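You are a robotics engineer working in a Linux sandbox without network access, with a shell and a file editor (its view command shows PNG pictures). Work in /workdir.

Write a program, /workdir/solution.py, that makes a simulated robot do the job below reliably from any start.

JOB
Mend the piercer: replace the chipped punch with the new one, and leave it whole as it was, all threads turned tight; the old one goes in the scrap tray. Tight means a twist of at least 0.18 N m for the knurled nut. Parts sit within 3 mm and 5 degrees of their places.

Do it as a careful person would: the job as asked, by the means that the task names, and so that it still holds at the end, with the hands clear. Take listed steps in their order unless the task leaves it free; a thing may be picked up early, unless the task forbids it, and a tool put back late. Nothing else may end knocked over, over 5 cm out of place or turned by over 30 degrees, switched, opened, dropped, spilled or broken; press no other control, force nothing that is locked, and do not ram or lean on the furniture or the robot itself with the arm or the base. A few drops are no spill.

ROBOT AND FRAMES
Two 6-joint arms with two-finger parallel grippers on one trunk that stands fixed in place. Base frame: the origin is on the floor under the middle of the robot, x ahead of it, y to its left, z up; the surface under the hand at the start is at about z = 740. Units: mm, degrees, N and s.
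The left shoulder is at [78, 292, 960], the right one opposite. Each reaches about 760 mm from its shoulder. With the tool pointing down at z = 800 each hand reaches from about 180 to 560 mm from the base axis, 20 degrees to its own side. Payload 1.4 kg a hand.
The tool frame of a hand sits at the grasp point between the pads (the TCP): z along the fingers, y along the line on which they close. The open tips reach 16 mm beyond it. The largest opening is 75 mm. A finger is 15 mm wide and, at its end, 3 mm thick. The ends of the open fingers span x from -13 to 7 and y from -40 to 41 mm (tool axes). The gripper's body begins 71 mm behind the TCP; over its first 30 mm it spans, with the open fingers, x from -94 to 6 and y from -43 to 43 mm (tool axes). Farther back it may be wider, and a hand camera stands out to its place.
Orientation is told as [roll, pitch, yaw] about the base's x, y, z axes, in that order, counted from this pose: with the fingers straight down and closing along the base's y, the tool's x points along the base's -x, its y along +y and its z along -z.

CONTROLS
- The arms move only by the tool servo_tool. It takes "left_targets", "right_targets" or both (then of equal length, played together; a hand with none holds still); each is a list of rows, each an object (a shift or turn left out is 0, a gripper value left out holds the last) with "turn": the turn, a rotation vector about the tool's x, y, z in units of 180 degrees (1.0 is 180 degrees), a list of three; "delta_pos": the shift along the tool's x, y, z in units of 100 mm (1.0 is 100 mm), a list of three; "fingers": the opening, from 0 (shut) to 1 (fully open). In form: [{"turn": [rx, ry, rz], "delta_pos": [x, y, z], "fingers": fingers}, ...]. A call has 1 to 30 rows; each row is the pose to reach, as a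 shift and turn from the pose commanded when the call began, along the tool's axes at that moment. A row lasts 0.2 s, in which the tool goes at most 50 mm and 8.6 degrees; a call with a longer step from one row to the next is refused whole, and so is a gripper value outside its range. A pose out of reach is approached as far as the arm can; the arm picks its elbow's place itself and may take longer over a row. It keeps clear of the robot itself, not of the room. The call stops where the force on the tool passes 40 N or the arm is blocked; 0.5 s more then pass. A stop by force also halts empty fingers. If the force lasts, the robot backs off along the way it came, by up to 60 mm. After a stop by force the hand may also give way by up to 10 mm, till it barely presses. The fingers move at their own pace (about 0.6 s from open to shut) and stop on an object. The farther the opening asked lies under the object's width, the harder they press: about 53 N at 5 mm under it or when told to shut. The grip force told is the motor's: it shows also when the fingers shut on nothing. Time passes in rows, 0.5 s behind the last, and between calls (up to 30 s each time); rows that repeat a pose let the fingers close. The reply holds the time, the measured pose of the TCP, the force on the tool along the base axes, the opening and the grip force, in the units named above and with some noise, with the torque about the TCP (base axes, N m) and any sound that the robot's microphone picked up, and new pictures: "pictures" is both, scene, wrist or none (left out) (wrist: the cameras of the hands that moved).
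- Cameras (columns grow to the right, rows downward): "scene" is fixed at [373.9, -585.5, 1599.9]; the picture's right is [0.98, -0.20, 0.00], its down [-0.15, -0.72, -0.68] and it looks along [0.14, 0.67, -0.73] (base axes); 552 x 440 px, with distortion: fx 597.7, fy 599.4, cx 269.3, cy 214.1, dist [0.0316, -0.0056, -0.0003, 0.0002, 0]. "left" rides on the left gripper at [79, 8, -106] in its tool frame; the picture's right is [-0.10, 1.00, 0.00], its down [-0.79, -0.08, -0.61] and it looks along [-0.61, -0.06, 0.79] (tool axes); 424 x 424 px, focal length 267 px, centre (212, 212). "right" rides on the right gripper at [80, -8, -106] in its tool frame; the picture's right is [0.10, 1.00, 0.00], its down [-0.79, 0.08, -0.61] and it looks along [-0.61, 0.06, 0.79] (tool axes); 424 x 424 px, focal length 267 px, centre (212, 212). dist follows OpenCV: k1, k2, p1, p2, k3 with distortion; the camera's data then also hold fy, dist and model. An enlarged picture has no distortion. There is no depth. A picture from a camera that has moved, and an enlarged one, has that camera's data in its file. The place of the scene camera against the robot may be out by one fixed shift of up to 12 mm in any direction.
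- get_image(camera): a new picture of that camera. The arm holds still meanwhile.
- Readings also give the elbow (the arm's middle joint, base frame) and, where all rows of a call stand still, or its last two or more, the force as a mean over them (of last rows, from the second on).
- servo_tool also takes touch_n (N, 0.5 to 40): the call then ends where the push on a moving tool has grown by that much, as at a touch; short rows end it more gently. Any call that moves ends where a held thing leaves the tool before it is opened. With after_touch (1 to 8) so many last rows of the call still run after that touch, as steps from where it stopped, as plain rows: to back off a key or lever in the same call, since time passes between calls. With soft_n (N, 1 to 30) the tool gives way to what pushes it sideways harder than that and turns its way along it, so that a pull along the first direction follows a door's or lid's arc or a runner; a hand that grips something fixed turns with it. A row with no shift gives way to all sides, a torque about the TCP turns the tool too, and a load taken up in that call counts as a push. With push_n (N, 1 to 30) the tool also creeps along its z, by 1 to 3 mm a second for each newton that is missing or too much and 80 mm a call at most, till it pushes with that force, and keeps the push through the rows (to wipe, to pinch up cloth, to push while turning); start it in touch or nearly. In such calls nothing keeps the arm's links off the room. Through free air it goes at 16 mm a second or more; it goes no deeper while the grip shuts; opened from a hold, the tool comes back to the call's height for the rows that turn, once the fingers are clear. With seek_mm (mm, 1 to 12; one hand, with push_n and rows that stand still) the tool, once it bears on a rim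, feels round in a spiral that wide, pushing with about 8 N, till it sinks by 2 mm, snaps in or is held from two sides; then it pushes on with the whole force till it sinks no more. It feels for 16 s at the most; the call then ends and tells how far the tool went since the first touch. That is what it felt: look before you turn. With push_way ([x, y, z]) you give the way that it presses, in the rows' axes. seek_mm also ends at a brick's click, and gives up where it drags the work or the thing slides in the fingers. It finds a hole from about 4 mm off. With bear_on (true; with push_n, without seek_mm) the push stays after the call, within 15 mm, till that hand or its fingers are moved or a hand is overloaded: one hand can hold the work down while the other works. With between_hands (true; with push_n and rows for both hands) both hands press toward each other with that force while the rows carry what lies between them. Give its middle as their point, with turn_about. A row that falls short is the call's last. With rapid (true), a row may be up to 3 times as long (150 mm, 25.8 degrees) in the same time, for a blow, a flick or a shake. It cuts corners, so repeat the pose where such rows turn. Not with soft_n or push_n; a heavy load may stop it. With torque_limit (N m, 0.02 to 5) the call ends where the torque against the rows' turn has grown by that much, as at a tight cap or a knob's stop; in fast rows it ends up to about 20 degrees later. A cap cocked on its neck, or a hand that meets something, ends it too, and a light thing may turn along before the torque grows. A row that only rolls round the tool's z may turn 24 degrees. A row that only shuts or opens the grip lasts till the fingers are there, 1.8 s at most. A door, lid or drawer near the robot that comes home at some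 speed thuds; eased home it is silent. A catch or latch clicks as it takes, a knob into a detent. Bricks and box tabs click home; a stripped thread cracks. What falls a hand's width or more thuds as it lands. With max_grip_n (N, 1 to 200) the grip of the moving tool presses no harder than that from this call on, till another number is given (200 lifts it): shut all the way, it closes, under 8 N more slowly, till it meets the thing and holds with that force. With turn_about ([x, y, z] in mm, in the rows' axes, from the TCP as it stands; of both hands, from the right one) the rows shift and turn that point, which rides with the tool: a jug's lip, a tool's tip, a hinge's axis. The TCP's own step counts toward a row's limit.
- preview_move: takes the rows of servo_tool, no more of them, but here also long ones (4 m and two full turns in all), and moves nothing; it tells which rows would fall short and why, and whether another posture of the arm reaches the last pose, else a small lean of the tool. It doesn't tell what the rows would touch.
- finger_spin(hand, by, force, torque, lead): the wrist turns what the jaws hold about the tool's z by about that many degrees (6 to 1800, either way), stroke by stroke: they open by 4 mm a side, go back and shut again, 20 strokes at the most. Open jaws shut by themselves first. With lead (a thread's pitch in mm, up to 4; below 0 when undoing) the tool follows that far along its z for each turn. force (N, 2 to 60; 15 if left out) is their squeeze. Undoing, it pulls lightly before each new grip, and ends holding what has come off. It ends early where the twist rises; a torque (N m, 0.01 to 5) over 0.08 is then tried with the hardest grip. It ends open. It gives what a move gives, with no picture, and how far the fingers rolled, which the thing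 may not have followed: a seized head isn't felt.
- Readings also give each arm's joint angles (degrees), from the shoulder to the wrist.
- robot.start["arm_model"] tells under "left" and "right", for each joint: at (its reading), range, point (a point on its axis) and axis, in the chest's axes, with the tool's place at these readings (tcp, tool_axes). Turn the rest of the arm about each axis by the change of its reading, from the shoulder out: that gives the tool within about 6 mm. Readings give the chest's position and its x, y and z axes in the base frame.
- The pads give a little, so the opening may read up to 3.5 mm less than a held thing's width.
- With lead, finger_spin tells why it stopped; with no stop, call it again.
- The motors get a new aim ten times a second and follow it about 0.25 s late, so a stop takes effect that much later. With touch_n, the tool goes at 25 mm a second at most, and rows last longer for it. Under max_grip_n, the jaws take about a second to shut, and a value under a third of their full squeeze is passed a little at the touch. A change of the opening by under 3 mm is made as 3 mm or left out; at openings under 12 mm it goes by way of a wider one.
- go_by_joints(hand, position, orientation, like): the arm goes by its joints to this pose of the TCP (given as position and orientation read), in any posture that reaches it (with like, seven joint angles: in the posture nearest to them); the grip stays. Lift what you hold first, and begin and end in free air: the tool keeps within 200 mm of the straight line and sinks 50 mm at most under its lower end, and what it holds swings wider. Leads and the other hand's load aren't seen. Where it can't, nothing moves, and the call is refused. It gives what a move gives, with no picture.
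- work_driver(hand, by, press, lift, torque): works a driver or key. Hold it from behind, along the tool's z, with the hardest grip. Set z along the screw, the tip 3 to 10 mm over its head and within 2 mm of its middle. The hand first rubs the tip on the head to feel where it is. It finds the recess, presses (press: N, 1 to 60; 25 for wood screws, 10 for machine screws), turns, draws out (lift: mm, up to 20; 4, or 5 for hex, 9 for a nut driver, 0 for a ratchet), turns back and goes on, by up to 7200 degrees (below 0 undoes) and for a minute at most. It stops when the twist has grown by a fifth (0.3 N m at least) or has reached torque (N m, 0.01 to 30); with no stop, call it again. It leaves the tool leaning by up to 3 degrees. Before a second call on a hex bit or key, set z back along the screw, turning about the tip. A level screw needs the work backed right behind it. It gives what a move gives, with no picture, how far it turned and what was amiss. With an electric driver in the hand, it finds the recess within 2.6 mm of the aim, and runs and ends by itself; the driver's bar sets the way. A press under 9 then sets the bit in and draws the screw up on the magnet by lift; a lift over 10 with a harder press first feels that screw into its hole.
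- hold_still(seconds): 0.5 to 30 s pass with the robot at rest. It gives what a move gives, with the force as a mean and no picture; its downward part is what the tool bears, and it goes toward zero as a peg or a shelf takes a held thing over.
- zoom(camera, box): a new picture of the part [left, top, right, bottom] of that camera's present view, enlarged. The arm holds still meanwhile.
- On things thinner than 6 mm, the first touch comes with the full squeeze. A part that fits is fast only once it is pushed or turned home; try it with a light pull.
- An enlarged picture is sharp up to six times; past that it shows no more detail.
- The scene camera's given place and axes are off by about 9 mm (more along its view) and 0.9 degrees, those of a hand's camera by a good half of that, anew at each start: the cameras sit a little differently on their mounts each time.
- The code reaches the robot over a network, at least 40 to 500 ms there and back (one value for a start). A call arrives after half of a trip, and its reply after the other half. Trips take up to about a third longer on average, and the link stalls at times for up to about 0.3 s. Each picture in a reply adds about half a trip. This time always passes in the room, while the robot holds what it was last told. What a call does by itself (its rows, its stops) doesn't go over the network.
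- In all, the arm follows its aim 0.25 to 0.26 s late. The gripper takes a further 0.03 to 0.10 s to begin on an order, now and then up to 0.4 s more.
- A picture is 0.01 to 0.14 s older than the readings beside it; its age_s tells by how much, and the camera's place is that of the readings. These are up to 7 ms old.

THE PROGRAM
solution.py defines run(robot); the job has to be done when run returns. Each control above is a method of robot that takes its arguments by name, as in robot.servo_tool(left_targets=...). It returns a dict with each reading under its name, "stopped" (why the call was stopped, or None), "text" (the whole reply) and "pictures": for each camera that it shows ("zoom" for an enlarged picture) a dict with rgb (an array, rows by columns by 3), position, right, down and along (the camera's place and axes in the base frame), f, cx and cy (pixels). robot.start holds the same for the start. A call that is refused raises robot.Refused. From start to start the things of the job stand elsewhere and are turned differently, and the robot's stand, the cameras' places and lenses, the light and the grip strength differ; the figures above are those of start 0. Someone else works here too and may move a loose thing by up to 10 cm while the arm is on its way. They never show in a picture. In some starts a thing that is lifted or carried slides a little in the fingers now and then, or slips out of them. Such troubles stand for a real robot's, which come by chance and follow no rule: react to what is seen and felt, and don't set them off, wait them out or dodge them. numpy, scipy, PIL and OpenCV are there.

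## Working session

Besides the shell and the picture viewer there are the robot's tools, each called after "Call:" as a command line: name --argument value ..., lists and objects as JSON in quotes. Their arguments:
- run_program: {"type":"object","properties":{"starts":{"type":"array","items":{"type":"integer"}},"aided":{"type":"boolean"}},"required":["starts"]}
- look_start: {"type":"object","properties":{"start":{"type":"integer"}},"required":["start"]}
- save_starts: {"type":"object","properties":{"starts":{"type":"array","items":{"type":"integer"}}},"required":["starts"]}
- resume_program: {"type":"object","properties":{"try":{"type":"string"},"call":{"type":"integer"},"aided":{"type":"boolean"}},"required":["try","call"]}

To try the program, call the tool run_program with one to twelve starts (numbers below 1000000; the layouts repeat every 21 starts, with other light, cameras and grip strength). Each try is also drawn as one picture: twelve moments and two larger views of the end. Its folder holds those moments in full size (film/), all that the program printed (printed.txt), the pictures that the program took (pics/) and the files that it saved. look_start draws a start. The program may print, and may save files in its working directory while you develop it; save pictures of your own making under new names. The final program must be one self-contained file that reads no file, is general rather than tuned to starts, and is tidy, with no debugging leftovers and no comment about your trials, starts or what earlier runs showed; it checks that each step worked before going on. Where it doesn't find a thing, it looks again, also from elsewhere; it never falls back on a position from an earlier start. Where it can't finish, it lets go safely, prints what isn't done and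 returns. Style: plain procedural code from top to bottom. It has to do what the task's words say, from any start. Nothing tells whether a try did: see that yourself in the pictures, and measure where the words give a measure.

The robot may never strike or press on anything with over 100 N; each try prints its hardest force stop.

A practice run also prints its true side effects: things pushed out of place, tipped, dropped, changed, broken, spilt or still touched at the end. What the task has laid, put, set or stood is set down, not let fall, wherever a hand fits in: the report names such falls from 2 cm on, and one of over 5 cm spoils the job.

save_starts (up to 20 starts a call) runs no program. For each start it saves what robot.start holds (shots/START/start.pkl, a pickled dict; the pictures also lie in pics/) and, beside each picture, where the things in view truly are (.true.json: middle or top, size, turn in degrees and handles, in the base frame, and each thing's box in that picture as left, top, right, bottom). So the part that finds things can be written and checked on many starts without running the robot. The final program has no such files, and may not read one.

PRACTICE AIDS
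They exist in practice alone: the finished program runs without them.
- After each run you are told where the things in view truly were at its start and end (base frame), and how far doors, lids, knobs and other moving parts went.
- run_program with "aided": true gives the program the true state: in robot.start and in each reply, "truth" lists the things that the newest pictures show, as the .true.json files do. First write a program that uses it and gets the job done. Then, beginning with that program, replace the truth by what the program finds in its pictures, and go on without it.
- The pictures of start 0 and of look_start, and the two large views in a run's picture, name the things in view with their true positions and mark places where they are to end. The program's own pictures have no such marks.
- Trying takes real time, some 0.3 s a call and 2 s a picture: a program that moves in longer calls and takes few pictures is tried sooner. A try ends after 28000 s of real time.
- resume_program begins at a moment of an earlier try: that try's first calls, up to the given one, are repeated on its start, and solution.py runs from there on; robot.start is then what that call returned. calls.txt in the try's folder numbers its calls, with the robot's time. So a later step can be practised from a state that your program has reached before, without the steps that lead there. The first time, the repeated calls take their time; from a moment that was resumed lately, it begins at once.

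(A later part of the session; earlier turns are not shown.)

View /workdir/mine/a.png

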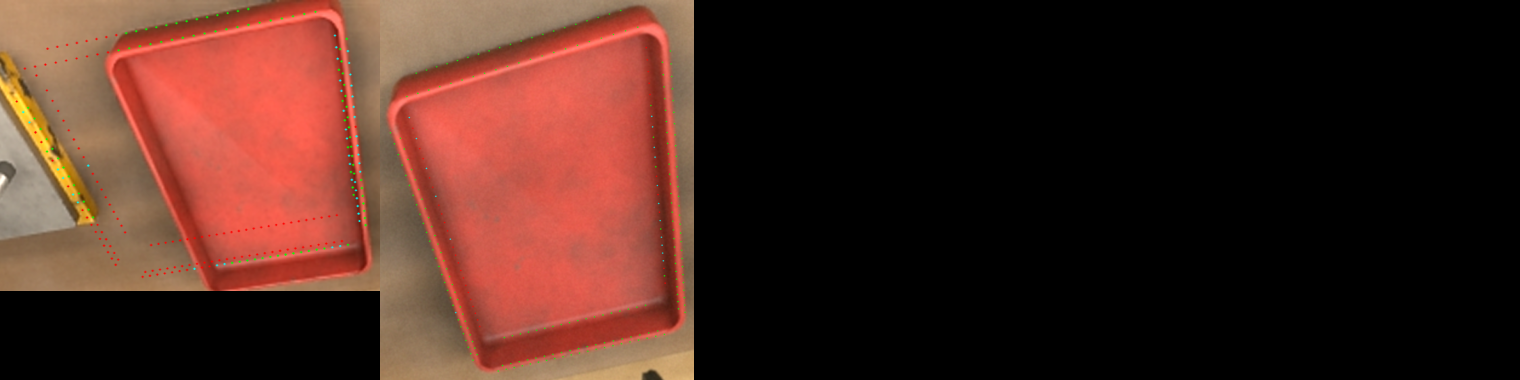

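```bash
cd /workdir && ls src dev && wc -l src/*
```

```text
dev:
a13.py
a14.py
a20.py
a21.py
a22.py
a23.py
a24.py
b1.py
ba.py
base.py
dr.py
dr.sh
e1.py
e10.py
e11.py
e12.py
e13.py
e14.py
e2.py
e3.py
e30.py
e31.py
e4.py
e5.py
e6.py
e7.py
e8.py
e9.py
ed1.py
ev.sh
full.py
g0.py
g0b.py
g1.py
harness.py
k0.py
k1.py
k2.py
kin.py
lib.py
lib0.py
m0.py
mk.sh
p1.py
p2.py
pv.py
solution_019.py
solution_022.py
sub.py
t1.py
t2.py
t3.py
t4.py
t5.py
t6.py
t7.py
tile.py
v0.py
v1.py
v2.py

src:
10_head.py
20_shapes.py
30_sight.py
40_arm.py
50_look.py
60_reach.py
70_handle.py
80_nuts.py
90_run.py
  112 src/10_head.py
   78 src/20_shapes.py
  188 src/30_sight.py
  231 src/40_arm.py
  208 src/50_look.py
  166 src/60_reach.py
  202 src/70_handle.py
  122 src/80_nuts.py
  142 src/90_run.py
 1449 total
```

```bash
cd /workdir && cat src/10_head* src/20_shapes* src/30_sight*
```

```text
"""Mends the piercer: nuts off, plate off, punch changed, plate on, nuts on and tight.

Lengths are in mm. Poses are 4 x 4 matrices. Unless a name says otherwise they are in the bench frame: its origin
lies on the board under the middle of the punch holder, y runs along the holder and z points up.
"""
import itertools

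import cv2
import numpy as np
from scipy.spatial import ConvexHull, cKDTree
from scipy.spatial.transform import Rotation

HANDS = ('left', 'right')
FINGERS_DOWN = np.diag([-1.0, 1.0, -1.0])
UP = np.array([0.0, 0.0, 1.0])

WOOD, PAINT, STEEL, BRASS = (122, 88, 62), (195, 142, 22), (142, 139, 128), (160, 120, 38)
BLACK, RUST, RED, PINE = (42, 41, 40), (128, 52, 30), (170, 50, 38), (200, 150, 95)
SHADE = np.array([0.68, 0.62, 0.56])

FAINT_EDGE = 0.025          # the relative change of colour at which an edge counts half
SEEN, FOUND = 0.33, 0.46    # the share of its edges that shows a thing where it is expected, and anywhere else
FAR = 5000.0                # the depth of what lies behind everything known
SPARE = 16.0                # how much wider than a thing the fingers open

now = {}


class Missed(Exception):
    """A thing is not where it was expected, or has slipped from the fingers."""


class Stuck(Exception):
    """The job cannot be finished."""


# ---------------------------------------------------------------- poses

def turn(vector):
    return cv2.Rodrigues(np.array(vector, float))[0]


def turn_vector(axes):
    return Rotation.from_matrix(axes).as_rotvec()


def frame(position=(0, 0, 0), axes=None):
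    pose = np.eye(4)
    pose[:3, 3] = position
    if axes is not None:
        pose[:3, :3] = axes
    return pose


def upright(x, y, z=0.0, yaw=0.0):
    return frame((x, y, z), turn(UP * np.radians(yaw)))


def tipped(yaw, lean):
    """Axes whose z leans toward a yaw, while y stays level."""
    return turn(UP * np.radians(yaw)) @ turn((0, np.radians(lean), 0))


def inverse(pose):
    return frame(-pose[:3, :3].T @ pose[:3, 3], pose[:3, :3].T)


def carry(pose, points):
    return np.asarray(points, float) @ pose[:3, :3].T + pose[:3, 3]


def nudge(pose, step):
    """Shifts and turns a pose along its own axes."""
    return pose @ frame(step[:3], turn(step[3:]))


def gap(pose, other):
    """The step that nudges pose to other."""
    between = inverse(pose) @ other
    return np.r_[between[:3, 3], turn_vector(between[:3, :3])]


def outer_gap(pose, other):
    """The shift and turn from pose to other, along the axes that both are told in."""
    return np.r_[other[:3, 3] - pose[:3, 3], turn_vector(other[:3, :3] @ pose[:3, :3].T)]


def raised(pose, height):
    return frame(UP * height) @ pose


def unit(vectors):
    return vectors / np.maximum(np.linalg.norm(vectors, axis=-1, keepdims=True), 1e-9)


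def yaw_of(pose):
    return np.degrees(np.arctan2(-pose[0, 1], pose[1, 1]))


def lean_of(pose):
    return np.degrees(np.arccos(np.clip(pose[2, 2], -1, 1)))


def spread(*sizes):
    """A covariance from three sizes in mm and three in degrees."""
    return np.diag(np.r_[sizes[:3], np.radians(sizes[3:])] ** 2)


def firm(*sizes):
    return np.linalg.inv(spread(*sizes))


# ---------------------------------------------------------------- shapes of the parts and of the hand

def line(start, end, step):
    """Points along a straight edge, each with the edge's direction."""
    start, end = np.array(start, float), np.array(end, float)
    count = max(1, int(np.linalg.norm(end - start) / step + 0.37))
    share = (np.arange(count)[:, None] + 0.5) / count
    return np.c_[start + share * (end - start), np.tile(unit(end - start), (count, 1))]


def ring(y, z, radius, step):
    count = max(10, int(2 * np.pi * radius / step + 0.37))
    angle = np.arange(count) * 2 * np.pi / count
    cos, sin = np.cos(angle), np.sin(angle)
    return np.c_[radius * cos, y + radius * sin, z + 0 * cos, -sin, cos, 0 * cos]


def hull(corners, colour, edges=(), holes=()):
    planes = np.unique(np.round(ConvexHull(corners).equations, 7), axis=0)
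    return dict(planes=planes, colour=colour, holes=holes, edges=np.vstack([np.zeros((0, 6)), *edges]))


def slab(width, length, bottom, top, colour, corner=0.5, holes=(), at=(0, 0)):
    """A plate with cut corners and with round holes, given as (y, radius), on its middle line."""
    x, y = width / 2, length / 2
    rim = [(x, corner - y), (x, y - corner), (x - corner, y), (corner - x, y)]
    rim = [np.add(at, np.multiply(side, spot)) for side in (1, -1) for spot in rim]
    edges = [line((*a, z), (*b, z), 4.0 if np.hypot(*(a - b)) > 85 else 2.0)
             for a, b in zip(rim, rim[1:] + rim[:1]) for z in (bottom, top) if np.hypot(*(a - b)) > 3]
    return hull([(*spot, z) for spot in rim for z in (bottom, top)], colour, edges, holes)


def lathe(profile, colour, rims, y=0.0, step=2.0):
    """A turned shape from (radius, z) pairs; rims picks the pairs that show as edges."""
    edges = [ring(y, profile[k][1], profile[k][0], step) for k in rims]
    return dict(profile=profile, colour=colour, y=y, step=step, edges=np.vstack([np.zeros((0, 6)), *edges]))


def finger_tips(opening):
    solids = []
    for side in (-1, 1):
        corners = np.array([(6, 0, 16), (-6.7, 0, 16), (-41.4, 1.35, -25), (6, 1.35, -25),
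                            (6, 2.7, 16), (-6.7, 2.7, 16), (-41.4, 3.5, -25), (6, 10, -25)])
        corners[:, 1] = side * (corners[:, 1] + opening / 2)
        edges = [line(corners[0], corners[1], 1.0), line(corners[1], corners[2], 2.0), line(corners[0], corners[4], 0.45),
                 line(corners[4], (corners[4] + corners[7]) / 2, 1.0)]
        solids.append(hull(corners, BLACK, edges))
    return solids


def gripper(opening):
    """The gripper, a little oversize, for what it hides or may touch."""
    tip = [(6.5, -0.3, 17), (-7.5, -0.3, 17), (6.5, 3.5, 17), (-7.5, 3.5, 17), (6.5, 10, -15), (6.5, -0.3, -71), (-84, -0.3, -71)]
    root = [(6.5, 0, -3), (6.5, 7, -3), (-23, 0, -3), (6.5, 0, -71), (6.5, 48, -71), (-84, 0, -71), (-84, 48, -71)]
    solids = [hull([(x, side * (y + opening / 2), z) for x, y, z in part], BLACK) for side in (-1, 1) for part in (tip, root)]
    return solids + [hull([(x, y, z) for x in (-94, 9) for y in (-60, 60) for z in (-62, -100)], BLACK)]


HAND_CAMERA = slab(110, 50, -135, -98, BLACK, at=(55, 0))
HAND_CORNERS = [(-94, -45, -71), (-94, 45, -71), (105, -25, -100), (105, 25, -100)]

STUDS, POCKETS = (-84.0, 84.0), (-36.0, 0.0, 36.0)
POCKET_FLOOR, BLOCK_TOP, PLATE_TOP, THREAD_TOP, STUD_TOP, PUNCH_TOP = 12.0, 20.0, 30.0, 37.5, 47.0, 68.0

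BENCH = [slab(300, 560, -12, 0, WOOD, at=(-20, 0)), hull([(x, y, z) for x in (-900, 900) for y in (-900, 900) for z in (-40, -12)], PINE)]
HOLDER = ([slab(80.1, 210.2, 0, 11.1, PAINT), slab(71, 199.2, 11.1, BLOCK_TOP, STEEL, 2, [(y, 12.8) for y in POCKETS])]
          + [lathe([(12.8, 12), (12.8, BLOCK_TOP)], STEEL, [1], y) for y in POCKETS]
          + [lathe([(3.95, BLOCK_TOP), (3.95, 45), (2.5, STUD_TOP), (0, STUD_TOP)], STEEL, [0], y) for y in STUDS]
          + [lathe([(12, 12), (12, 19.5), (8.8, 19.5), (8.8, 49.6), (2, 55.2), (2, 67.8), (0, 67.8)], BLACK, [1, 3, 5], y) for y in (-36, 36)])
PLATE_HOLES = [(y, 9.7) for y in POCKETS] + [(y, 4.9) for y in STUDS]
PLATE = [slab(43.6, 196.2, 0, 10, STEEL, 3, PLATE_HOLES)] + [lathe([(radius, 0), (radius, 10)], STEEL, [1], y) for y, radius in PLATE_HOLES]
NUT = [lathe([(4.3, 0), (8, 0), (8, 4.8), (12.67, 4.8), (12.67, 15), (4.3, 15), (4.3, 0)], BRASS, [0, 1, 3, 4, 5], step=1.2)]
NEW_PUNCH = [lathe([(0, 0), (12, 0), (12, 7.4), (8.85, 7.4), (8.85, 42), (7.9, 48), (7.8, 56), (0, 56)], STEEL, [1, 2, 6], step=1.5)]
OLD_PUNCH = [lathe([(0, 0), (12, 0), (12, 7.5), (8.75, 7.5), (8.75, 42), (7.8, 51), (0, 51)], RUST, [1, 2], step=1.5)]
TRAY = [slab(100, 129.3, 5, 24.5, RED, 5, [(y, 44) for y in (-15, 0, 15)]), hull([(x, y, z) for x in (-46, 46) for y in (-61, 61) for z in (0, 4)], RED)]
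STAND = [slab(44, 44, 0, 12, PINE, holes=[(0, 13)]), slab(40, 40, 0, 4, PINE), lathe([(13, 4), (13, 12)], PINE, [1])]


# ---------------------------------------------------------------- fitting shapes to the edges in a picture

def outline(solids, eye):
    """All edge points of the solids, with the sides of the turned ones as the eye sees them."""
    found = [solid['edges'] for solid in solids]
    for solid in solids:
        profile = solid.get('profile', [])
        for (r0, z0), (r1, z1) in zip(profile, profile[1:]):
            if z1 - z0 < 2.5:
                continue
            x, y = eye[0], eye[1] - solid['y']
            grazing = (r0 + (r1 - r0) / (z1 - z0) * (eye[2] - z0)) / np.hypot(x, y)
            if abs(grazing) < 1:
                for angle in np.arctan2(y, x) + np.array([-1, 1]) * np.arccos(grazing):
                    cos, sin = np.cos(angle), np.sin(angle)
                    found.append(line((r0 * cos, solid['y'] + r0 * sin, z0), (r1 * cos, solid['y'] + r1 * sin, z1), solid['step']))
    return np.vstack(found)


def surface_hits(solid, eye, rays, up):
    """For each surface of a solid: how far each ray goes to it, and how much it faces up there."""
    if 'planes' in solid:
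        normals, offsets = solid['planes'][:, :3], solid['planes'][:, 3]
        slope = rays @ normals.T
        far = -(normals @ eye + offsets) / np.where(np.abs(slope) < 1e-9, 1e-9, slope)
        entry = np.where(slope <= -1e-9, far, -np.inf)
        depth = entry.max(1)
        hit = (depth > 0) & (depth < np.where(slope > -1e-9, far, np.inf).min(1))
        spot = eye + np.where(hit, depth, 0)[:, None] * rays
        for y, radius in solid['holes']:
            hit &= np.hypot(spot[:, 0], spot[:, 1] - y) > radius
        return [(np.where(hit, depth, np.inf), (normals @ up)[entry.argmax(1)])]
    eye, hits = eye - (0, solid['y'], 0), []
    for (r0, z0), (r1, z1) in zip(solid['profile'], solid['profile'][1:]):
        if z0 == z1:
            depth = (z0 - eye[2]) / (rays[:, 2] + 1e-12)
            radius = np.hypot(*(eye[:2] + depth[:, None] * rays[:, :2]).T)
            hits.append((np.where((depth > 0) & ((radius - r0) * (radius - r1) <= 0), depth, np.inf), -np.sign(rays[:, 2]) * up[2]))
            continue
        taper = (r1 - r0) / (z1 - z0)
        base, grow = r0 + taper * (eye[2] - z0), taper * rays[:, 2]
        a = (rays[:, :2] ** 2).sum(1) - grow ** 2 + 1e-12
        b = rays[:, :2] @ eye[:2] - base * grow
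        square = b * b - a * (eye[:2] @ eye[:2] - base * base)
        for sign in (-1, 1):
            depth = (sign * np.sqrt(np.abs(square)) - b) / a
            z = eye[2] + depth * rays[:, 2]
            hit = (square > 0) & (depth > 0) & ((z - z0) * (z - z1) <= 0)
            outward = (eye[:2] @ up[:2] + depth * (rays[:, :2] @ up[:2])) * 2 / (r0 + r1)
            hits.append((np.where(hit, depth, np.inf), sign * (taper * up[2] - outward) / np.hypot(1, taper)))
    return hits


def cast(picture, things, pixels):
    """What a picture should show at these pixels, among things given as (solids, pose in the camera): points and colours."""
    rays = np.c_[(pixels - (picture['cx'] - 0.5, picture['cy'] - 0.5)) / picture['f'], np.ones(len(pixels))]
    up = np.array([picture[axis][2] for axis in ('right', 'down', 'along')])
    nearest, colour = np.full(len(rays), FAR), np.tile(np.array(WOOD, float), (len(rays), 1))
    for solids, pose in things:
        eye, local = inverse(pose)[:3, 3], rays @ pose[:3, :3]
        for solid in solids:
            for depth, facing in surface_hits(solid, eye, local, up @ pose[:3, :3]):
                nearer = depth < nearest
                if nearer.any():
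                    nearest[nearer] = depth[nearer]
                    colour[nearer] = (SHADE + (1 - SHADE) * np.clip(facing[nearer, None], 0, 1)) * solid['colour']
    return rays * nearest[:, None], colour


def project(picture, points):
    return points[..., :2] / np.maximum(points[..., 2:], 1.0) * picture['f'] + (picture['cx'] - 0.5, picture['cy'] - 0.5)


def in_picture(picture, points, border=4):
    pixels, size = project(picture, points), np.array(picture['rgb'].shape[1::-1])
    return (points[..., 2] > 30) & (pixels > border).all(-1) & (pixels < size - 1 - border).all(-1)


def sample(image, pixels):
    flat = pixels.reshape(len(pixels), -1, 2).astype(np.float32)
    return cv2.remap(image, flat, None, cv2.INTER_LINEAR, borderMode=cv2.BORDER_REPLICATE).reshape(*pixels.shape[:-1], -1)


def smooth(picture, blur):
    return cv2.GaussianBlur(picture['rgb'].astype(np.float32), (0, 0), blur)


def relative(change, colour):
    """A change of colour as a share of that colour; brightness counts for less than hue, as it depends on the light."""
    change = change / (colour + 15)
    return change - 0.6 * change.mean(-1, keepdims=True)


def visible_edges(picture, things, others):
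    """The edge points of things that should show: their places in the camera, normals and changes of colour."""
    points, ahead = [], []
    for solids, pose in things:
        samples = outline(solids, inverse(pose)[:3, 3])
        points.append(carry(pose, samples[:, :3]))
        ahead.append(carry(pose, samples[:, :3] + 0.1 * samples[:, 3:]))
    points, ahead = np.vstack(points), np.vstack(ahead)
    inside = in_picture(picture, points)
    points, pixels = points[inside], project(picture, points[inside])
    along = unit(project(picture, ahead[inside]) - pixels)
    normal = np.c_[-along[:, 1], along[:, 0]]
    side = np.clip(0.4 * picture['f'] / points[:, 2:], 0.6, 3) * normal
    hits, colour = cast(picture, things + others, np.vstack([pixels - side, pixels, pixels + side]))
    depth, colour = np.split(hits[:, 2], 3), np.split(colour, 3)
    contrast = relative(colour[2] - colour[0], (colour[2] + colour[0]) / 2)
    shows = (depth[1] > points[:, 2] - 1.0) & (np.linalg.norm(contrast, axis=1) > 0.04)
    return points[shows], normal[shows], unit(contrast[shows])


def response(change, contrast):
    """How strong a change of colour is, counted only as far as it is the expected one."""
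    agree = np.maximum((change * contrast).sum(-1), 0)
    return agree * (agree / (np.linalg.norm(change, axis=-1) + 1e-6)) ** 2


def nearby_edges(image, pixels, normal, contrast, reach):
    """The three best edges along each normal: their offsets in pixels and their weights."""
    offsets = np.arange(-reach - 1, reach + 1.01, 0.5)
    across = pixels[:, None] + offsets[:, None] * normal[:, None]
    along = np.c_[normal[:, 1], -normal[:, 0]][:, None]
    profile = np.mean([sample(image, across + step * along) for step in (-1.2, 0, 1.2)], 0)
    change = relative(profile[:, 2:] - profile[:, :-2], profile.mean(1, keepdims=True))
    strength = response(change, contrast[:, None])
    before, middle, after = strength[:, :-2], strength[:, 1:-1], strength[:, 2:]
    peak = np.where((middle > before) & (middle >= after), middle, 0)
    place = offsets[2:-2] + np.where(peak > 0, 0.25 * (before - after) / np.minimum(before + after - 2 * middle, -1e-6), 0)
    best = np.argsort(-peak, axis=1)[:, :3]
    peak = np.take_along_axis(peak, best, 1)
    return np.take_along_axis(place, best, 1), peak ** 2 / (peak ** 2 + FAINT_EDGE ** 2)


def placed(group, pose):
    return [(solids, pose @ within) for solids, within in group]


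def likely_shifts(picture, group, pose, others, reach):
    """The pose, moved across the picture by up to reach mm to where its edges match best, each time with its score."""
    points, normal, contrast = visible_edges(picture, placed(group, pose), others)
    if len(points) < 10:
        return [(0.0, pose)]
    scale = picture['f'] / points[:, 2].mean()
    stride = max(1.5, reach * scale / 14)
    steps = np.arange(-reach * scale, reach * scale + 0.1, stride)
    grid = project(picture, points)[:, None, None] + np.stack(np.meshgrid(steps, steps), -1)
    image, side = smooth(picture, stride), stride * normal[:, None, None]
    before, after = sample(image, grid - side), sample(image, grid + side)
    strength = response(relative(after - before, (after + before) / 2), contrast[:, None, None])
    score = (strength / (strength + 2 * FAINT_EDGE)).mean(0).astype(np.float32)
    peaks = zip(*np.nonzero(score >= cv2.dilate(score, np.ones((3, 3)))))
    return [(score[row, column], frame((steps[column] / scale, steps[row] / scale, 0)) @ pose) for row, column in peaks]


def snap(picture, group, pose, others, prior, firmness, widths):
    """Draws a pose onto the picture's edges, within ever narrower widths in pixels."""
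    image = smooth(picture, 0.7)
    for width in widths:
        points, normal, contrast = visible_edges(picture, placed(group, pose), others)
        if len(points) < 12:
            return dict(pose=pose, score=0.0, count=0, information=np.zeros((6, 6)))
        offset, strength = nearby_edges(image, project(picture, points), normal, contrast, 2.5 * width + 1)
        by_shift = np.c_[normal, -(normal * points[:, :2]).sum(1) / points[:, 2]] * (picture['f'] / points[:, 2:]) @ pose[:3, :3]
        slope = np.c_[by_shift, np.cross(carry(inverse(pose), points), by_shift)]
        step = np.zeros(6)
        for _ in range(4):
            match = strength * np.exp(-0.5 * ((offset - (slope @ step)[:, None]) / width) ** 2)
            weight = match / (match.sum(1, keepdims=True) + 0.15) / (2 * width) ** 2
            information = slope.T @ (slope * weight.sum(1)[:, None])
            step = np.linalg.solve(information + firmness, slope.T @ (weight * offset).sum(1) - firmness @ gap(prior, pose))
        pose = nudge(pose, step)
    return dict(pose=pose, score=match.max(1).mean(), count=len(points), information=information)


def fit(picture, group, guesses, others, firmness, reach=0.0, tries=2):
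    """Fits a rigid group, given as (solids, pose within the group), near one of some guesses of its pose in the camera.

    The score tells what share of its edges was found.
    """
    starts = [(score, start, guess) for guess in guesses
              for score, start in (likely_shifts(picture, group, guess, others, reach) if reach else [(0, guess)])]
    fits = [(snap(picture, group, start, others, guess, firmness, (6, 4, 2.5, 1.5, 1.0)), guess)
            for _, start, guess in sorted(starts, key=lambda start: -start[0])[:tries]]
    best, guess = max(fits, key=lambda tried: tried[0]['score'])
    return snap(picture, group, best['pose'], others, guess, firmness, (1.0, 1.0))
```

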